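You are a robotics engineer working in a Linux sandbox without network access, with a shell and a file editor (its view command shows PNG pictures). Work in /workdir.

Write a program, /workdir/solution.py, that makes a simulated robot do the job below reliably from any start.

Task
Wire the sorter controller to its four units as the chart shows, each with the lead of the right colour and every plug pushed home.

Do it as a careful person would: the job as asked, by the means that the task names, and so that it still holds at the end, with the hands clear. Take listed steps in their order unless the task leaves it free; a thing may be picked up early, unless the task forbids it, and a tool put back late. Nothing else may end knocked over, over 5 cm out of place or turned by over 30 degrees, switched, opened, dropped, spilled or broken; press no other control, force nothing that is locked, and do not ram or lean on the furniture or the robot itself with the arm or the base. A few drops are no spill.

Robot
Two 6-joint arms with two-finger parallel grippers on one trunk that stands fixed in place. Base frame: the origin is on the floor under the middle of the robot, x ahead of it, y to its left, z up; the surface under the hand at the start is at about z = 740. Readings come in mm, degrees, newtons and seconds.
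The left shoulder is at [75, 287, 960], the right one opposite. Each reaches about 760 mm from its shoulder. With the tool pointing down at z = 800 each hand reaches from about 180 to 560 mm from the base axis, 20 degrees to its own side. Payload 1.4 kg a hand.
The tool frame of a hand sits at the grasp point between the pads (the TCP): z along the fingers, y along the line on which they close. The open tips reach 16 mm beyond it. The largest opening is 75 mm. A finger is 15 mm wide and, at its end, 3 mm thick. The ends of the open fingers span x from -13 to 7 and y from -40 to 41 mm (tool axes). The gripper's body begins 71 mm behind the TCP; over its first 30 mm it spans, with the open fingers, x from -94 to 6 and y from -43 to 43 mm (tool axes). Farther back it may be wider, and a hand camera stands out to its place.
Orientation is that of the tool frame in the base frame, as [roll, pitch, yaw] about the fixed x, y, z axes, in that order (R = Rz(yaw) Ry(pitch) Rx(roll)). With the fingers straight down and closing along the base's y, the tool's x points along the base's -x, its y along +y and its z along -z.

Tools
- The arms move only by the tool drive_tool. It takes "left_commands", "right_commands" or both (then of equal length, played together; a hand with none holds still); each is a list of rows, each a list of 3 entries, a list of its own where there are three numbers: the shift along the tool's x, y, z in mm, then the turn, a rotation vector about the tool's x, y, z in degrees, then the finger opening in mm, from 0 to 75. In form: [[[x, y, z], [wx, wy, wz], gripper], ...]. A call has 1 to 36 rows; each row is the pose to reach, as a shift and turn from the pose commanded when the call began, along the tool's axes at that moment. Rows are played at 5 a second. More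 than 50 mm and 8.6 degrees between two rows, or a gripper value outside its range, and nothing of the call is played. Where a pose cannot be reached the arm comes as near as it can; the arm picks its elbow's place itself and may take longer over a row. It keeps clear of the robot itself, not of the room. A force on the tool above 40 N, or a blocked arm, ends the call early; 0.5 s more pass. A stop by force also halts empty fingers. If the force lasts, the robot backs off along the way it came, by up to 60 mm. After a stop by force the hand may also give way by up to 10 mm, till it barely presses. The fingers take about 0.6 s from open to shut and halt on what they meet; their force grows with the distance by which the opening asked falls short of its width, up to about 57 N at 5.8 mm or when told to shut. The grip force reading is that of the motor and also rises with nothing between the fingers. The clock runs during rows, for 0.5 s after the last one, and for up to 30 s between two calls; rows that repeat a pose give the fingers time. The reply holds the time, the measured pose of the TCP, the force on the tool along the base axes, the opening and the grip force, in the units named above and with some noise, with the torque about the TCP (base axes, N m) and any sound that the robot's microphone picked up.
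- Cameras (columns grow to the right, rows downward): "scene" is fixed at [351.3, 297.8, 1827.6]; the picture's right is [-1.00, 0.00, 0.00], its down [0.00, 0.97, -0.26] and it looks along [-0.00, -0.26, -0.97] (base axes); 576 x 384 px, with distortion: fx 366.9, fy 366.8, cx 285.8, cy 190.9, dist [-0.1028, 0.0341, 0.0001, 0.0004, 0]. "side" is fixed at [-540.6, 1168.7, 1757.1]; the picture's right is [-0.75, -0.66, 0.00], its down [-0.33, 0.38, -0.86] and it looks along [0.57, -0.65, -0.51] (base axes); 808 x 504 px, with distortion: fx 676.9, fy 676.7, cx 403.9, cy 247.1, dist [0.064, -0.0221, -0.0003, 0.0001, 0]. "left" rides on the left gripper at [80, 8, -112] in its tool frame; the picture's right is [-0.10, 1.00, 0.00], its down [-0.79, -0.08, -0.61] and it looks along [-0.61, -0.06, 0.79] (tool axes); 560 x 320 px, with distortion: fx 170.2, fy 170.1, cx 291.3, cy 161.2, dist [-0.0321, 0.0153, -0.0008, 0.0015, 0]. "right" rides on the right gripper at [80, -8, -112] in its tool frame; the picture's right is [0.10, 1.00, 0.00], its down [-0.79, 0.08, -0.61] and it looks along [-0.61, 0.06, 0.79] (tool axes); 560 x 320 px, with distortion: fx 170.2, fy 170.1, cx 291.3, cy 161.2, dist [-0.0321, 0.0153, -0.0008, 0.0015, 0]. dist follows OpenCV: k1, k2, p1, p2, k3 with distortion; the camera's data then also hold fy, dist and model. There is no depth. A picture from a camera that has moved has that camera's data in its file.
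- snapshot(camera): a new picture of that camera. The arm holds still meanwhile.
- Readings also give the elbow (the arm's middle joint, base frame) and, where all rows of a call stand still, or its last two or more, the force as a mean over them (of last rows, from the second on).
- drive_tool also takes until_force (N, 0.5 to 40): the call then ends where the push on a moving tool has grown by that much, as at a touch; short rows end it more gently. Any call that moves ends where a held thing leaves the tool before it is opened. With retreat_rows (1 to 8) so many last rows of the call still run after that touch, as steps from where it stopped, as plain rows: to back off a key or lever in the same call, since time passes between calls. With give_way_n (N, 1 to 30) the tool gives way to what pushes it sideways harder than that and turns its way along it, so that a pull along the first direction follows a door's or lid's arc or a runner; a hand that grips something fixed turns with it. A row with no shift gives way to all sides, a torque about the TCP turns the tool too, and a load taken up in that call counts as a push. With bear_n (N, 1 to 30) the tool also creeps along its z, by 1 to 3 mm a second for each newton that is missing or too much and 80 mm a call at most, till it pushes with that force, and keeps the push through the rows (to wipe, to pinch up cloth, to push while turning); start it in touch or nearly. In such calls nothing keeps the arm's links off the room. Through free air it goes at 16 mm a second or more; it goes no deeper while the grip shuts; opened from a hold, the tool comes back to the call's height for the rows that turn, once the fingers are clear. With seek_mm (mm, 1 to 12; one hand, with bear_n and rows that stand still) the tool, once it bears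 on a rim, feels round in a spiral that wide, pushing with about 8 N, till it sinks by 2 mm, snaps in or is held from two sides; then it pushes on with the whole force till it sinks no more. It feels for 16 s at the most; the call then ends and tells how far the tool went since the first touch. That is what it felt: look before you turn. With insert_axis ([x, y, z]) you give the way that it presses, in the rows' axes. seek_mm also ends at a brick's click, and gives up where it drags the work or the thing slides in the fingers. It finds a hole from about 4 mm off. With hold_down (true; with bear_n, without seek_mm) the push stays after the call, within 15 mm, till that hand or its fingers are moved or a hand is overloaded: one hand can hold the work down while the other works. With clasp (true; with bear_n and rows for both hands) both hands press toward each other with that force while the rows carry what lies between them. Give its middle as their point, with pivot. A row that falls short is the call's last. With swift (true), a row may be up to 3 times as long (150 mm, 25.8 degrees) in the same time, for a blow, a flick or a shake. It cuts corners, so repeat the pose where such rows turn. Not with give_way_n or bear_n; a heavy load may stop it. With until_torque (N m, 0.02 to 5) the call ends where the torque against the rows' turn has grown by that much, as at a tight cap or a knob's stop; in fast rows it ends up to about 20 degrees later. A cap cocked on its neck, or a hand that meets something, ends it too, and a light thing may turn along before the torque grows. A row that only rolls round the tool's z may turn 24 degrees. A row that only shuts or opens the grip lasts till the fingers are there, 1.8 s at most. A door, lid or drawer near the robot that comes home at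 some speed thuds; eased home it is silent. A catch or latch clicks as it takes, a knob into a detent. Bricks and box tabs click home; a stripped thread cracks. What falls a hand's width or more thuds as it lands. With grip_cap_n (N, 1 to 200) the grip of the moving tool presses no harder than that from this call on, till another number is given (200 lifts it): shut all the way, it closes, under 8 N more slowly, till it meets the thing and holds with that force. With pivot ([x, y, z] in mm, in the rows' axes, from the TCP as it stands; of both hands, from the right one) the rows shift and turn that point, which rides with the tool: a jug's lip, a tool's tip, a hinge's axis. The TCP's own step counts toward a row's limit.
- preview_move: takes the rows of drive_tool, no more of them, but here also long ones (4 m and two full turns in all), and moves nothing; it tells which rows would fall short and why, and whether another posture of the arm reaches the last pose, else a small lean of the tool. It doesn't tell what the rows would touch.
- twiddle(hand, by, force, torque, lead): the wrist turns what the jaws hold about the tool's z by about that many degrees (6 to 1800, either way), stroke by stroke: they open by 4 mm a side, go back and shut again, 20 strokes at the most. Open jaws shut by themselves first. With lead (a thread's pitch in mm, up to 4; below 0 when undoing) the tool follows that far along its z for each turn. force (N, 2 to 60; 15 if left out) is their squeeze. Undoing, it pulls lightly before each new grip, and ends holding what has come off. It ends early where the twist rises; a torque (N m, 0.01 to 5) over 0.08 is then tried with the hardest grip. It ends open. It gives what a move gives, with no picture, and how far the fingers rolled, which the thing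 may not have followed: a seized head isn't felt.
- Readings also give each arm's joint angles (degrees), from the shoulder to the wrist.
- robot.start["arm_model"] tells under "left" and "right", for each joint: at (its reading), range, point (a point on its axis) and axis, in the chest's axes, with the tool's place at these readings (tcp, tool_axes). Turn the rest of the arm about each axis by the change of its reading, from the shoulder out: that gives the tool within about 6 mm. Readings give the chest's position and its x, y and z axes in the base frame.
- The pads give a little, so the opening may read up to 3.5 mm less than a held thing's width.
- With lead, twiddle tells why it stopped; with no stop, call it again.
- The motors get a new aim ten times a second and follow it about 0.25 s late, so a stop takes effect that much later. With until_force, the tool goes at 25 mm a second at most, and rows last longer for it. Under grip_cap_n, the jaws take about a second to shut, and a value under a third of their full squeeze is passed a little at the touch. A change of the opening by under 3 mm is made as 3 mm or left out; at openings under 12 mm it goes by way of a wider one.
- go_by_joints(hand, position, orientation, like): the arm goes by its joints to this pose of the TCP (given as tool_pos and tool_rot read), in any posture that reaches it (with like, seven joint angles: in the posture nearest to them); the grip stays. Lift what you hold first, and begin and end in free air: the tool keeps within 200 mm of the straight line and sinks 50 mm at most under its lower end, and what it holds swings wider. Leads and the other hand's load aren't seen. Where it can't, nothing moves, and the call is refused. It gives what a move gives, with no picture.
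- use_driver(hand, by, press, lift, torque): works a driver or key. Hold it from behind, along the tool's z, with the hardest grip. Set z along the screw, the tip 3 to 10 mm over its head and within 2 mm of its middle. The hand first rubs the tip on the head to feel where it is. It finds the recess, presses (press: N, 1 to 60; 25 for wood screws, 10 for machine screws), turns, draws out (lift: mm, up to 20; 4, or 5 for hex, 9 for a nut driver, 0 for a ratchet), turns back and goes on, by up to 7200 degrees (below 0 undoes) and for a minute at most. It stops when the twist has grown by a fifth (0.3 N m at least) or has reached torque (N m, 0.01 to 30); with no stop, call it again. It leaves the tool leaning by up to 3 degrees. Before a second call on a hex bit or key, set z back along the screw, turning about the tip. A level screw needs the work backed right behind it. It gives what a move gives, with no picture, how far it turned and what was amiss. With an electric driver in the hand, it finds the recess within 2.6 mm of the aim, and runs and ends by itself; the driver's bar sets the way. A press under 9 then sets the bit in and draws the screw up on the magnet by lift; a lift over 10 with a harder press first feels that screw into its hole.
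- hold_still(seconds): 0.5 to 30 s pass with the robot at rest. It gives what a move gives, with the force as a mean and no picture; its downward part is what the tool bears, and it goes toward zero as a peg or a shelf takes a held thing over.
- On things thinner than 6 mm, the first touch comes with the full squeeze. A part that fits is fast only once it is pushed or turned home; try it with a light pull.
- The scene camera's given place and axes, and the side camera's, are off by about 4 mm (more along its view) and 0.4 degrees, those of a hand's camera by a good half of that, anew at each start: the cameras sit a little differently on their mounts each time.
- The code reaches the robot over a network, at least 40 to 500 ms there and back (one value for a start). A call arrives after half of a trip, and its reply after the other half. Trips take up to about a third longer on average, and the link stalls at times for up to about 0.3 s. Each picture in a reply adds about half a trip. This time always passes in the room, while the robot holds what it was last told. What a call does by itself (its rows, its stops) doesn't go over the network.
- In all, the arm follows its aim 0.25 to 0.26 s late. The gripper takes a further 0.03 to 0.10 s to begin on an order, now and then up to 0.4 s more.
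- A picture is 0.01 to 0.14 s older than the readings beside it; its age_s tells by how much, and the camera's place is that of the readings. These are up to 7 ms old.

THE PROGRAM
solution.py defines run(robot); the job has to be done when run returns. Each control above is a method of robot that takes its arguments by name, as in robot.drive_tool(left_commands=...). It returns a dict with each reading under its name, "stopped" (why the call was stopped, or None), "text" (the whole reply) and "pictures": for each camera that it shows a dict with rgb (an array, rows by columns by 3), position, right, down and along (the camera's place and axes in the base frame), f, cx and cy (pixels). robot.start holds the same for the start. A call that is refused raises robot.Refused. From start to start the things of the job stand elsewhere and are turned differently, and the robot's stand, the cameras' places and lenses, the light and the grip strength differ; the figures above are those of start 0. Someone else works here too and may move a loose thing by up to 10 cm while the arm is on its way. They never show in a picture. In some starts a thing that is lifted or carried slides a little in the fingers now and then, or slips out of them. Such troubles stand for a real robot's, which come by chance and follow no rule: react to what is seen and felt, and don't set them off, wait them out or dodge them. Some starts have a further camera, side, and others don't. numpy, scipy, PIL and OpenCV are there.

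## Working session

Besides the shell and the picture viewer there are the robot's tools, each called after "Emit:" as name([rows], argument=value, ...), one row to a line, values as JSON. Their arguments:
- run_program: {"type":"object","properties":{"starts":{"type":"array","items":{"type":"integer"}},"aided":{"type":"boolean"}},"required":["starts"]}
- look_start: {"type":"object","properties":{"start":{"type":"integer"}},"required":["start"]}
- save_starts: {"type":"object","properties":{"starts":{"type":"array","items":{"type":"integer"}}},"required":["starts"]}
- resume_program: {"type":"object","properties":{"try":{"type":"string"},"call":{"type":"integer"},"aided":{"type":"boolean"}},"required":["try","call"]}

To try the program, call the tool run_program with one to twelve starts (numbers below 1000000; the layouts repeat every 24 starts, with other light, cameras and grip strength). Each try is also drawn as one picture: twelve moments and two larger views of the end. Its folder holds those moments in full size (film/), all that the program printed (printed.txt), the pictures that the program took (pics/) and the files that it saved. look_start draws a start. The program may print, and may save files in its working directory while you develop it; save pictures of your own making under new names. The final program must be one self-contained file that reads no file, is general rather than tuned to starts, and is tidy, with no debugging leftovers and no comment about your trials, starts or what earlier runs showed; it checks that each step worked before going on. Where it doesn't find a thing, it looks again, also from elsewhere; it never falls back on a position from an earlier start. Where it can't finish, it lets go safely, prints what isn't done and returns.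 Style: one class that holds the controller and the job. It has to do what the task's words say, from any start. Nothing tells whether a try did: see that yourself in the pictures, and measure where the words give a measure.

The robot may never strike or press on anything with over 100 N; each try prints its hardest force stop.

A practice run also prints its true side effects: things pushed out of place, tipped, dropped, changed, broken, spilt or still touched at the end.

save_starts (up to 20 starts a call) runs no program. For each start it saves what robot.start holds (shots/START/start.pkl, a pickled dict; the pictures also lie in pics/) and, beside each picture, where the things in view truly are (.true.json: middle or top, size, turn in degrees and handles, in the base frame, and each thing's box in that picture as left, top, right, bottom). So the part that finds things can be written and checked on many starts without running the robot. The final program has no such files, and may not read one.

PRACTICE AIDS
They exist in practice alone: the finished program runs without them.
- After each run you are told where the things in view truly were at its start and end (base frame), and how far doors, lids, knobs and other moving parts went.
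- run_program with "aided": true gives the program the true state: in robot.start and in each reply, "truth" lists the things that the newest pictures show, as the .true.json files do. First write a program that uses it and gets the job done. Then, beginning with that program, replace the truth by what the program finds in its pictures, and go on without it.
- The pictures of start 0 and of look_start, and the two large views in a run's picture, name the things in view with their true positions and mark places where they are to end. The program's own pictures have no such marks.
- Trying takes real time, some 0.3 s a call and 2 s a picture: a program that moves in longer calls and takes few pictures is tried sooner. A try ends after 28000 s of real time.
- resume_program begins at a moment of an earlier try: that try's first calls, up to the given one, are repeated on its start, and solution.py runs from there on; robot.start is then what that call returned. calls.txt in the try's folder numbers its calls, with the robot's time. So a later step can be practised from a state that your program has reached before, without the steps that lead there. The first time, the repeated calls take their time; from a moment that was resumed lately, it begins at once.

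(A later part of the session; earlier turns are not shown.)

Emit:
run_program(starts=[144,145,146,147,148,149,150,151,152,153,154,155])

```text
start 144: the program ran to its end; ended at 493 s after 276 calls; force stops 0; side effects: none; picture: runs/057_start144/film.png
truly, at the start (base frame, mm): yellow lead middle [353.0, 197.0, 743.0]; yellow plug middle [455.0, 386.0, 747.0], turned -94.0 degrees; yellow plug middle [429.0, -3.0, 747.0], turned -94.0 degrees; red lead middle [392.0, 200.0, 743.0]; red plug middle [458.0, 343.0, 747.0], turned -91.0 degrees; red plug middle [451.0, 53.0, 747.0], turned -91.0 degrees; white lead middle [414.0, -306.0, 743.0]; white plug middle [458.0, -80.0, 747.0], turned -78.0 degrees; white plug middle [538.0, -462.0, 747.0], turned -78.0 degrees; blue lead middle [430.0, -294.0, 743.0]; blue plug middle [530.0, -171.0, 747.0], turned -105.0 degrees; blue plug middle [454.0, -451.0, 747.0], turned -105.0 degrees
truly, at the end (base frame, mm): yellow lead middle [348.0, 115.0, 755.0]; yellow plug middle [476.0, 245.0, 778.0], turned -90.0 degrees; yellow plug middle [475.0, -20.0, 778.0], turned -90.0 degrees; red lead middle [393.0, 9.0, 765.0]; red plug middle [474.0, 140.0, 777.0], turned -90.0 degrees; red plug middle [473.0, -120.0, 778.0], turned -90.0 degrees; white lead middle [355.0, -133.0, 755.0]; white plug middle [474.0, 30.0, 778.0], turned -90.0 degrees; white plug middle [473.0, -230.0, 778.0], turned -90.0 degrees; blue lead middle [400.0, -202.0, 759.0]; blue plug middle [475.0, -70.0, 778.0], turned -90.0 degrees; blue plug middle [475.0, -335.0, 778.0], turned -90.0 degrees; sorting cup middle [493.0, -585.0, 762.0], turned -90.0 degrees; bearing ball middle [397.0, -663.0, 761.0],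 turned -90.0 degrees; bearing ball middle [439.0, -663.0, 761.0], turned -90.0 degrees; scrap tray middle [558.0, 530.0, 755.0], turned -90.0 degrees
All eight plugs are home.

start 145: the program ran to its end; ended at 568 s after 319 calls; force stops 0; side effects: none; picture: runs/057_start145/film.png
truly, at the start (base frame, mm): yellow lead middle [309.0, 313.0, 716.0]; yellow plug middle [405.0, 492.0, 749.0], turned -95.0 degrees; yellow plug middle [371.0, 103.0, 750.0], turned -112.0 degrees; red lead middle [442.0, 374.0, 743.0]; red plug middle [548.0, 491.0, 747.0], turned -109.0 degrees; red plug middle [454.0, 217.0, 747.0], turned -109.0 degrees; white lead middle [463.0, -142.0, 743.0]; white plug middle [510.0, 67.0, 747.0], turned -79.0 degrees; white plug middle [587.0, -316.0, 747.0], turned -79.0 degrees; blue lead middle [510.0, -148.0, 743.0]; blue plug middle [502.0, 14.0, 747.0], turned -63.0 degrees; blue plug middle [635.0, -243.0, 747.0], turned -63.0 degrees
truly, at the end (base frame, mm): yellow lead middle [399.0, 263.0, 755.0]; yellow plug middle [526.0, 395.0, 778.0], turned -90.0 degrees; yellow plug middle [525.0, 130.0, 778.0], turned -89.0 degrees; red lead middle [443.0, 160.0, 768.0]; red plug middle [524.0, 290.0, 778.0], turned -90.0 degrees; red plug middle [523.0, 30.0, 778.0], turned -90.0 degrees; white lead middle [398.0, 43.0, 754.0]; white plug middle [524.0, 180.0, 778.0], turned -90.0 degrees; white plug middle [524.0, -80.0, 778.0], turned -90.0 degrees; blue lead middle [444.0, -57.0, 766.0]; blue plug middle [525.0, 80.0, 778.0], turned -90.0 degrees; blue plug middle [525.0, -185.0, 778.0], turned -91.0 degrees; bearing ball middle [447.0, -513.0, 761.0], turned -90.0 degrees; bearing ball middle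 [447.0, -555.0, 761.0], turned -90.0 degrees; bearing ball middle [489.0, -513.0, 761.0], turned -90.0 degrees; bearing ball middle [447.0, -597.0, 761.0], turned -90.0 degrees
All eight plugs are home.

start 146: the program ran to its end; ended at 468 s after 235 calls; force stops 0; side effects: none; picture: runs/057_start146/film.png
truly, at the start (base frame, mm): yellow lead middle [332.0, 160.0, 743.0]; yellow plug middle [441.0, 344.0, 747.0], turned -96.0 degrees; yellow plug middle [400.0, -44.0, 747.0], turned -96.0 degrees; red lead middle [387.0, 143.0, 743.0]; red plug middle [447.0, 289.0, 747.0], turned -89.0 degrees; red plug middle [452.0, -1.0, 747.0], turned -89.0 degrees; white lead middle [304.0, -298.0, 713.0]; white plug middle [404.0, -121.0, 749.0], turned -97.0 degrees; white plug middle [355.0, -509.0, 752.0], turned -115.0 degrees; blue lead middle [394.0, -271.0, 743.0]; blue plug middle [498.0, -151.0, 747.0], turned -107.0 degrees; blue plug middle [413.0, -429.0, 747.0], turned -107.0 degrees
truly, at the end (base frame, mm): yellow lead middle [399.0, 58.0, 755.0]; yellow plug middle [526.0, 195.0, 778.0], turned -90.0 degrees; yellow plug middle [525.0, -71.0, 778.0], turned -89.0 degrees; red lead middle [443.0, -41.0, 766.0]; red plug middle [524.0, 90.0, 778.0], turned -89.0 degrees; red plug middle [524.0, -170.0, 778.0], turned -90.0 degrees; white lead middle [398.0, -153.0, 756.0]; white plug middle [524.0, -20.0, 778.0], turned -90.0 degrees; white plug middle [524.0, -280.0, 778.0], turned -90.0 degrees; blue lead middle [450.0, -252.0, 759.0]; blue plug middle [525.0, -120.0, 778.0], turned -91.0 degrees; blue plug middle [525.0, -385.0, 778.0], turned -90.0 degrees; bearing ball middle [447.0, -713.0, 761.0], turned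 -90.0 degrees; sorting cup middle [543.0, -635.0, 762.0], turned -90.0 degrees; scrap tray middle [608.0, 480.0, 755.0], turned -90.0 degrees; bearing ball middle [489.0, -713.0, 761.0], turned -90.0 degrees
All eight plugs are home.

start 147: the program ran to its end; ended at 406 s after 239 calls; force stops 0; side effects: none; picture: runs/057_start147/film.png
truly, at the start (base frame, mm): yellow lead middle [304.0, 208.0, 743.0]; yellow plug middle [350.0, 418.0, 747.0], turned -78.0 degrees; yellow plug middle [433.0, 37.0, 747.0], turned -78.0 degrees; red lead middle [355.0, 263.0, 743.0]; red plug middle [424.0, 405.0, 747.0], turned -93.0 degrees; red plug middle [411.0, 115.0, 747.0], turned -93.0 degrees; white lead middle [248.0, -222.0, 707.0]; white plug middle [294.0, -14.0, 755.0], turned -67.0 degrees; white plug middle [346.0, -398.0, 749.0], turned -84.0 degrees; blue lead middle [317.0, -152.0, 743.0]; blue plug middle [417.0, -29.0, 747.0], turned -105.0 degrees; blue plug middle [341.0, -309.0, 747.0], turned -105.0 degrees
truly, at the end (base frame, mm): yellow lead middle [348.0, 163.0, 756.0]; yellow plug middle [475.0, 295.0, 778.0], turned -90.0 degrees; yellow plug middle [475.0, 30.0, 778.0], turned -90.0 degrees; red lead middle [393.0, 59.0, 767.0]; red plug middle [474.0, 190.0, 778.0], turned -90.0 degrees; red plug middle [473.0, -70.0, 778.0], turned -89.0 degrees; white lead middle [347.0, -48.0, 758.0]; white plug middle [474.0, 80.0, 778.0], turned -90.0 degrees; white plug middle [473.0, -180.0, 778.0], turned -90.0 degrees; blue lead middle [399.0, -153.0, 758.0]; blue plug middle [475.0, -20.0, 778.0], turned -90.0 degrees; blue plug middle [475.0, -285.0, 778.0], turned -90.0 degrees; bearing ball middle [397.0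, -613.0, 761.0], turned -90.0 degrees; sorting cup middle [493.0, -535.0, 762.0], turned -90.0 degrees; bearing ball middle [439.0, -613.0, 761.0], turned -90.0 degrees; bearing ball middle [397.0, -655.0, 761.0], turned -90.0 degrees
All eight plugs are home.

start 148: the program ran to its end; ended at 511 s after 308 calls; force stops 0; side effects: none; picture: runs/057_start148/film.png
truly, at the start (base frame, mm): yellow lead middle [381.0, 174.0, 743.0]; yellow plug middle [494.0, 357.0, 747.0], turned -98.0 degrees; yellow plug middle [425.0, -31.0, 747.0], turned -98.0 degrees; red lead middle [331.0, 134.0, 744.0]; red plug middle [340.0, 292.0, 747.0], turned -70.0 degrees; red plug middle [437.0, 17.0, 747.0], turned -71.0 degrees; white lead middle [263.0, -258.0, 728.0]; white plug middle [379.0, -80.0, 747.0], turned -96.0 degrees; white plug middle [318.0, -466.0, 749.0], turned -104.0 degrees; blue lead middle [387.0, -294.0, 743.0]; blue plug middle [417.0, -138.0, 747.0], turned -77.0 degrees; blue plug middle [483.0, -420.0, 747.0], turned -77.0 degrees
truly, at the end (base frame, mm): yellow lead middle [348.0, 111.0, 755.0]; yellow plug middle [476.0, 245.0, 778.0], turned -90.0 degrees; yellow plug middle [475.0, -20.0, 778.0], turned -90.0 degrees; red lead middle [397.0, 9.0, 759.0]; red plug middle [474.0, 140.0, 777.0], turned -90.0 degrees; red plug middle [474.0, -120.0, 778.0], turned -89.0 degrees; white lead middle [347.0, -99.0, 756.0]; white plug middle [474.0, 30.0, 778.0], turned -90.0 degrees; white plug middle [474.0, -230.0, 778.0], turned -90.0 degrees; blue lead middle [399.0, -203.0, 758.0]; blue plug middle [475.0, -70.0, 778.0], turned -90.0 degrees; blue plug middle [475.0, -335.0, 778.0], turned -90.0 degrees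; bearing ball middle [397.0, -663.0, 761.0], turned -90.0 degrees; sorting cup middle [493.0, -585.0, 762.0], turned -90.0 degrees; bearing ball middle [439.0, -663.0, 761.0], turned -90.0 degrees; bearing ball middle [397.0, -705.0, 761.0], turned -90.0 degrees
All eight plugs are home.

start 149: the program ran to its end; ended at 422 s after 263 calls; force stops 0; side effects: none; picture: runs/057_start149/film.png
truly, at the start (base frame, mm): yellow lead middle [458.0, 245.0, 743.0]; yellow plug middle [589.0, 415.0, 747.0], turned -103.0 degrees; yellow plug middle [498.0, 43.0, 747.0], turned -97.0 degrees; red lead middle [408.0, 224.0, 744.0]; red plug middle [416.0, 380.0, 747.0], turned -72.0 degrees; red plug middle [513.0, 100.0, 747.0], turned -76.0 degrees; white lead middle [314.0, -193.0, 727.0]; white plug middle [396.0, 2.0, 748.0], turned -87.0 degrees; white plug middle [400.0, -387.0, 747.0], turned -92.0 degrees; blue lead middle [519.0, -259.0, 743.0]; blue plug middle [602.0, -125.0, 747.0], turned -99.0 degrees; blue plug middle [563.0, -412.0, 747.0], turned -98.0 degrees
truly, at the end (base frame, mm): yellow lead middle [408.0, 181.0, 755.0]; yellow plug middle [526.0, 295.0, 778.0], turned -90.0 degrees; yellow plug middle [525.0, 30.0, 778.0], turned -90.0 degrees; red lead middle [443.0, 60.0, 765.0]; red plug middle [524.0, 190.0, 777.0], turned -90.0 degrees; red plug middle [524.0, -70.0, 778.0], turned -90.0 degrees; white lead middle [396.0, -49.0, 756.0]; white plug middle [524.0, 80.0, 778.0], turned -90.0 degrees; white plug middle [523.0, -180.0, 778.0], turned -91.0 degrees; blue lead middle [449.0, -153.0, 759.0]; blue plug middle [525.0, -20.0, 778.0], turned -90.0 degrees; blue plug middle [525.0, -285.0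, 778.0], turned -90.0 degrees; bearing ball middle [447.0, -613.0, 761.0], turned -90.0 degrees; bearing ball middle [489.0, -613.0, 761.0], turned -90.0 degrees; bearing ball middle [447.0, -655.0, 761.0], turned -90.0 degrees; sorting cup middle [543.0, -535.0, 762.0], turned -90.0 degrees
All eight plugs are home.

start 150: the program ran to its end; ended at 415 s after 262 calls; force stops 0; side effects: none; picture: runs/057_start150/film.png
truly, at the start (base frame, mm): yellow lead middle [382.0, 256.0, 744.0]; yellow plug middle [441.0, 459.0, 747.0], turned -84.0 degrees; yellow plug middle [493.0, 78.0, 747.0], turned -80.0 degrees; red lead middle [386.0, 250.0, 744.0]; red plug middle [447.0, 382.0, 747.0], turned -100.0 degrees; red plug middle [465.0, 120.0, 747.0], turned -79.0 degrees; white lead middle [315.0, -177.0, 729.0]; white plug middle [389.0, 21.0, 748.0], turned -85.0 degrees; white plug middle [410.0, -367.0, 747.0], turned -89.0 degrees; blue lead middle [408.0, -162.0, 743.0]; blue plug middle [495.0, -29.0, 747.0], turned -99.0 degrees; blue plug middle [448.0, -315.0, 747.0], turned -99.0 degrees
truly, at the end (base frame, mm): yellow lead middle [429.0, 205.0, 757.0]; yellow plug middle [526.0, 345.0, 778.0], turned -90.0 degrees; yellow plug middle [525.0, 80.0, 778.0], turned -89.0 degrees; red lead middle [445.0, 112.0, 762.0]; red plug middle [524.0, 240.0, 778.0], turned -90.0 degrees; red plug middle [524.0, -20.0, 778.0], turned -90.0 degrees; white lead middle [397.0, 1.0, 756.0]; white plug middle [524.0, 130.0, 778.0], turned -90.0 degrees; white plug middle [524.0, -130.0, 778.0], turned -91.0 degrees; blue lead middle [449.0, -102.0, 758.0]; blue plug middle [525.0, 30.0, 778.0], turned -90.0 degrees; blue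 plug middle [525.0, -235.0, 778.0], turned -90.0 degrees; bearing ball middle [447.0, -563.0, 761.0], turned -90.0 degrees; bearing ball middle [447.0, -605.0, 761.0], turned -90.0 degrees; bearing ball middle [489.0, -563.0, 761.0], turned -90.0 degrees; ball rest middle [468.0, -605.0, 747.0], turned -90.0 degrees
All eight plugs are home.

start 151: the program ran to its end; ended at 523 s after 283 calls; force stops 0; side effects: none; picture: runs/057_start151/film.png
truly, at the start (base frame, mm): yellow lead middle [379.0, 231.0, 744.0]; yellow plug middle [496.0, 415.0, 747.0], turned -99.0 degrees; yellow plug middle [432.0, 30.0, 747.0], turned -99.0 degrees; red lead middle [357.0, 239.0, 743.0]; red plug middle [391.0, 393.0, 747.0], turned -79.0 degrees; red plug middle [446.0, 108.0, 747.0], turned -79.0 degrees; white lead middle [293.0, -195.0, 743.0]; white plug middle [412.0, -17.0, 747.0], turned -100.0 degrees; white plug middle [346.0, -402.0, 747.0], turned -100.0 degrees; blue lead middle [407.0, -260.0, 743.0]; blue plug middle [430.0, -103.0, 747.0], turned -74.0 degrees; blue plug middle [509.0, -382.0, 747.0], turned -74.0 degrees
truly, at the end (base frame, mm): yellow lead middle [383.0, 178.0, 755.0]; yellow plug middle [476.0, 295.0, 778.0], turned -90.0 degrees; yellow plug middle [475.0, 30.0, 778.0], turned -89.0 degrees; red lead middle [396.0, 65.0, 760.0]; red plug middle [474.0, 190.0, 778.0], turned -90.0 degrees; red plug middle [474.0, -70.0, 778.0], turned -91.0 degrees; white lead middle [347.0, -49.0, 757.0]; white plug middle [473.0, 80.0, 779.0], turned -91.0 degrees; white plug middle [474.0, -180.0, 778.0], turned -90.0 degrees; blue lead middle [399.0, -152.0, 760.0]; blue plug middle [475.0, -20.0, 778.0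], turned -90.0 degrees; blue plug middle [475.0, -285.0, 778.0], turned -90.0 degrees; bearing ball middle [397.0, -613.0, 761.0], turned -90.0 degrees; sorting cup middle [493.0, -535.0, 762.0], turned -90.0 degrees; bearing ball middle [439.0, -613.0, 761.0], turned -90.0 degrees; bearing ball middle [397.0, -655.0, 761.0], turned -90.0 degrees
All eight plugs are home.

start 152: the program ran to its end; ended at 433 s after 233 calls; force stops 0; side effects: none; picture: runs/057_start152/film.png
truly, at the start (base frame, mm): yellow lead middle [281.0, 267.0, 743.0]; yellow plug middle [377.0, 459.0, 747.0], turned -92.0 degrees; yellow plug middle [363.0, 69.0, 747.0], turned -92.0 degrees; red lead middle [443.0, 324.0, 743.0]; red plug middle [546.0, 444.0, 747.0], turned -107.0 degrees; red plug middle [459.0, 167.0, 747.0], turned -107.0 degrees; white lead middle [366.0, -167.0, 743.0]; white plug middle [456.0, 27.0, 747.0], turned -91.0 degrees; white plug middle [450.0, -363.0, 747.0], turned -91.0 degrees; blue lead middle [346.0, -54.0, 748.0]; blue plug middle [435.0, 77.0, 747.0], turned -102.0 degrees; blue plug middle [376.0, -207.0, 747.0], turned -102.0 degrees
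truly, at the end (base frame, mm): yellow lead middle [348.0, 212.0, 758.0]; yellow plug middle [475.0, 345.0, 778.0], turned -90.0 degrees; yellow plug middle [475.0, 80.0, 778.0], turned -90.0 degrees; red lead middle [393.0, 110.0, 771.0]; red plug middle [474.0, 240.0, 778.0], turned -91.0 degrees; red plug middle [474.0, -20.0, 778.0], turned -90.0 degrees; white lead middle [346.0, -1.0, 755.0]; white plug middle [473.0, 130.0, 778.0], turned -89.0 degrees; white plug middle [473.0, -130.0, 777.0], turned -90.0 degrees; blue lead middle [400.0, -107.0, 760.0]; blue plug middle [475.0, 30.0, 778.0], turned -90.0 degrees; blue plug middle [475.0, -235.0, 778.0], turned -90.0 degrees; bearing ball middle [397.0, -563.0, 761.0], turned -90.0 degrees; bearing ball middle [439.0, -563.0, 761.0], turned -90.0 degrees; bearing ball middle [397.0, -605.0, 761.0], turned -90.0 degrees; sorting cup middle [493.0, -485.0, 762.0], turned -90.0 degrees
All eight plugs are home.

start 153: the program ran to its end; ended at 516 s after 269 calls; force stops 0; side effects: none; picture: runs/057_start153/film.png
truly, at the start (base frame, mm): yellow lead middle [267.0, 246.0, 736.0]; yellow plug middle [391.0, 420.0, 747.0], turned -101.0 degrees; yellow plug middle [316.0, 36.0, 748.0], turned -102.0 degrees; red lead middle [379.0, 222.0, 743.0]; red plug middle [416.0, 375.0, 747.0], turned -80.0 degrees; red plug middle [465.0, 89.0, 747.0], turned -80.0 degrees; white lead middle [354.0, -214.0, 743.0]; white plug middle [429.0, -8.0, 747.0], turned -85.0 degrees; white plug middle [463.0, -396.0, 747.0], turned -85.0 degrees; blue lead middle [269.0, -158.0, 742.0]; blue plug middle [312.0, -6.0, 747.0], turned -82.0 degrees; blue plug middle [354.0, -293.0,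 747.0], turned -82.0 degrees
truly, at the end (base frame, mm): yellow lead middle [348.0, 165.0, 755.0]; yellow plug middle [476.0, 295.0, 778.0], turned -90.0 degrees; yellow plug middle [476.0, 30.0, 778.0], turned -90.0 degrees; red lead middle [393.0, 60.0, 769.0]; red plug middle [473.0, 190.0, 779.0], turned -91.0 degrees; red plug middle [474.0, -70.0, 778.0], turned -90.0 degrees; white lead middle [347.0, -64.0, 756.0]; white plug middle [474.0, 80.0, 778.0], turned -90.0 degrees; white plug middle [474.0, -180.0, 778.0], turned -90.0 degrees; blue lead middle [400.0, -152.0, 758.0]; blue plug middle [475.0, -20.0, 778.0], turned -91.0 degrees; blue plug middle [475.0, -286.0, 778.0], turned -89.0 degrees; bearing ball middle [397.0, -613.0, 761.0], turned -90.0 degrees; sorting cup middle [493.0, -535.0, 762.0], turned -90.0 degrees; bearing ball middle [439.0, -613.0, 761.0], turned -90.0 degrees; bearing ball middle [397.0, -655.0, 761.0], turned -90.0 degrees
All eight plugs are home.

start 154: the program ran to its end; ended at 1034 s after 619 calls; force stops 1, the hardest at 40 N; side effects: none; picture: runs/057_start154/film.png
truly, at the start (base frame, mm): yellow lead middle [331.0, 230.0, 744.0]; yellow plug middle [404.0, 431.0, 747.0], turned -85.0 degrees; yellow plug middle [435.0, 43.0, 747.0], turned -87.0 degrees; red lead middle [330.0, 236.0, 744.0]; red plug middle [407.0, 376.0, 747.0], turned -94.0 degrees; red plug middle [376.0, 84.0, 748.0], turned -97.0 degrees; white lead middle [399.0, -204.0, 743.0]; white plug middle [450.0, 4.0, 747.0], turned -80.0 degrees; white plug middle [520.0, -380.0, 747.0], turned -80.0 degrees; blue lead middle [369.0, -274.0, 744.0]; blue plug middle [436.0, -131.0, 747.0], turned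 -92.0 degrees; blue plug middle [431.0, -420.0, 747.0], turned -91.0 degrees
truly, at the end (base frame, mm): yellow lead middle [361.0, 101.0, 760.0]; yellow plug middle [404.0, 271.0, 749.0], turned 12.0 degrees; yellow plug middle [475.0, 30.0, 778.0], turned 90.0 degrees; red lead middle [396.0, 61.0, 758.0]; red plug middle [474.0, 190.0, 777.0], turned -90.0 degrees; red plug middle [473.0, -70.0, 778.0], turned -89.0 degrees; white lead middle [383.0, -81.0, 758.0]; white plug middle [474.0, 80.0, 778.0], turned -91.0 degrees; white plug middle [474.0, -180.0, 778.0], turned -89.0 degrees; blue lead middle [399.0, -150.0, 758.0]; blue plug middle [475.0, -20.0, 778.0], turned -90.0 degrees; blue plug middle [475.0, -285.0, 778.0], turned -90.0 degrees; bearing ball middle [397.0, -613.0, 761.0], turned -90.0 degrees; sorting cup middle [493.0, -535.0, 762.0], turned -90.0 degrees; bearing ball middle [439.0, -613.0, 761.0], turned -90.0 degrees; bearing ball middle [397.0, -655.0, 761.0], turned -90.0 degrees
Not plugged home: SENSOR

start 155: the program ran to its end; ended at 457 s after 269 calls; force stops 0; side effects: none; picture: runs/057_start155/film.png
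truly, at the start (base frame, mm): yellow lead middle [408.0, 293.0, 743.0]; yellow plug middle [548.0, 458.0, 747.0], turned -105.0 degrees; yellow plug middle [437.0, 84.0, 747.0], turned -103.0 degrees; red lead middle [313.0, 262.0, 743.0]; red plug middle [356.0, 413.0, 747.0], turned -82.0 degrees; red plug middle [396.0, 129.0, 747.0], turned -80.0 degrees; white lead middle [313.0, -185.0, 745.0]; white plug middle [392.0, -6.0, 747.0], turned -99.0 degrees; white plug middle [401.0, -366.0, 747.0], turned -80.0 degrees; blue lead middle [304.0, -95.0, 744.0]; blue plug middle [343.0, 48.0, 747.0], turned -89.0 degrees; blue plug middle [399.0, -206.0, 747.0], turned -66.0 degrees
truly, at the end (base frame, mm): yellow lead middle [348.0, 214.0, 754.0]; yellow plug middle [476.0, 345.0, 778.0], turned -90.0 degrees; yellow plug middle [476.0, 80.0, 778.0], turned -90.0 degrees; red lead middle [394.0, 109.0, 766.0]; red plug middle [474.0, 240.0, 778.0], turned -90.0 degrees; red plug middle [474.0, -20.0, 778.0], turned -90.0 degrees; white lead middle [390.0, -24.0, 759.0]; white plug middle [474.0, 130.0, 778.0], turned -90.0 degrees; white plug middle [473.0, -130.0, 778.0], turned -90.0 degrees; blue lead middle [399.0, -101.0, 758.0]; blue plug middle [475.0, 30.0, 778.0], turned -90.0 degrees; blue plug middle [475.0, -235.0, 778.0], turned -90.0 degrees; bearing ball middle [397.0, -563.0, 761.0], turned -90.0 degrees; bearing ball middle [439.0, -563.0, 761.0], turned -90.0 degrees; bearing ball middle [397.0, -605.0, 761.0], turned -90.0 degrees; sorting cup middle [493.0, -485.0, 762.0], turned -90.0 degrees
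All eight plugs are home.
```

```bash
cd /workdir && md5sum solution.py v/final_026.py && ls runs/057_start154 && ls runs/057_start154/pics | wc -l && cat runs/057_start154/printed.txt && wc -l src/*.py
```

```text
813123c2fbc972567ede129a45ca499f  solution.py
813123c2fbc972567ede129a45ca499f  v/final_026.py
calls.txt
film
film.png
pics
printed.txt
solution.py
446
Not plugged home: SENSOR
   95 src/00_head.py
   58 src/10_geo.py
   87 src/20_arm.py
  119 src/30_motion.py
  269 src/40_view.py
  158 src/50_plugs.py
  224 src/60_plan.py
  149 src/70_find.py
  532 src/80_job.py
 1691 total
```

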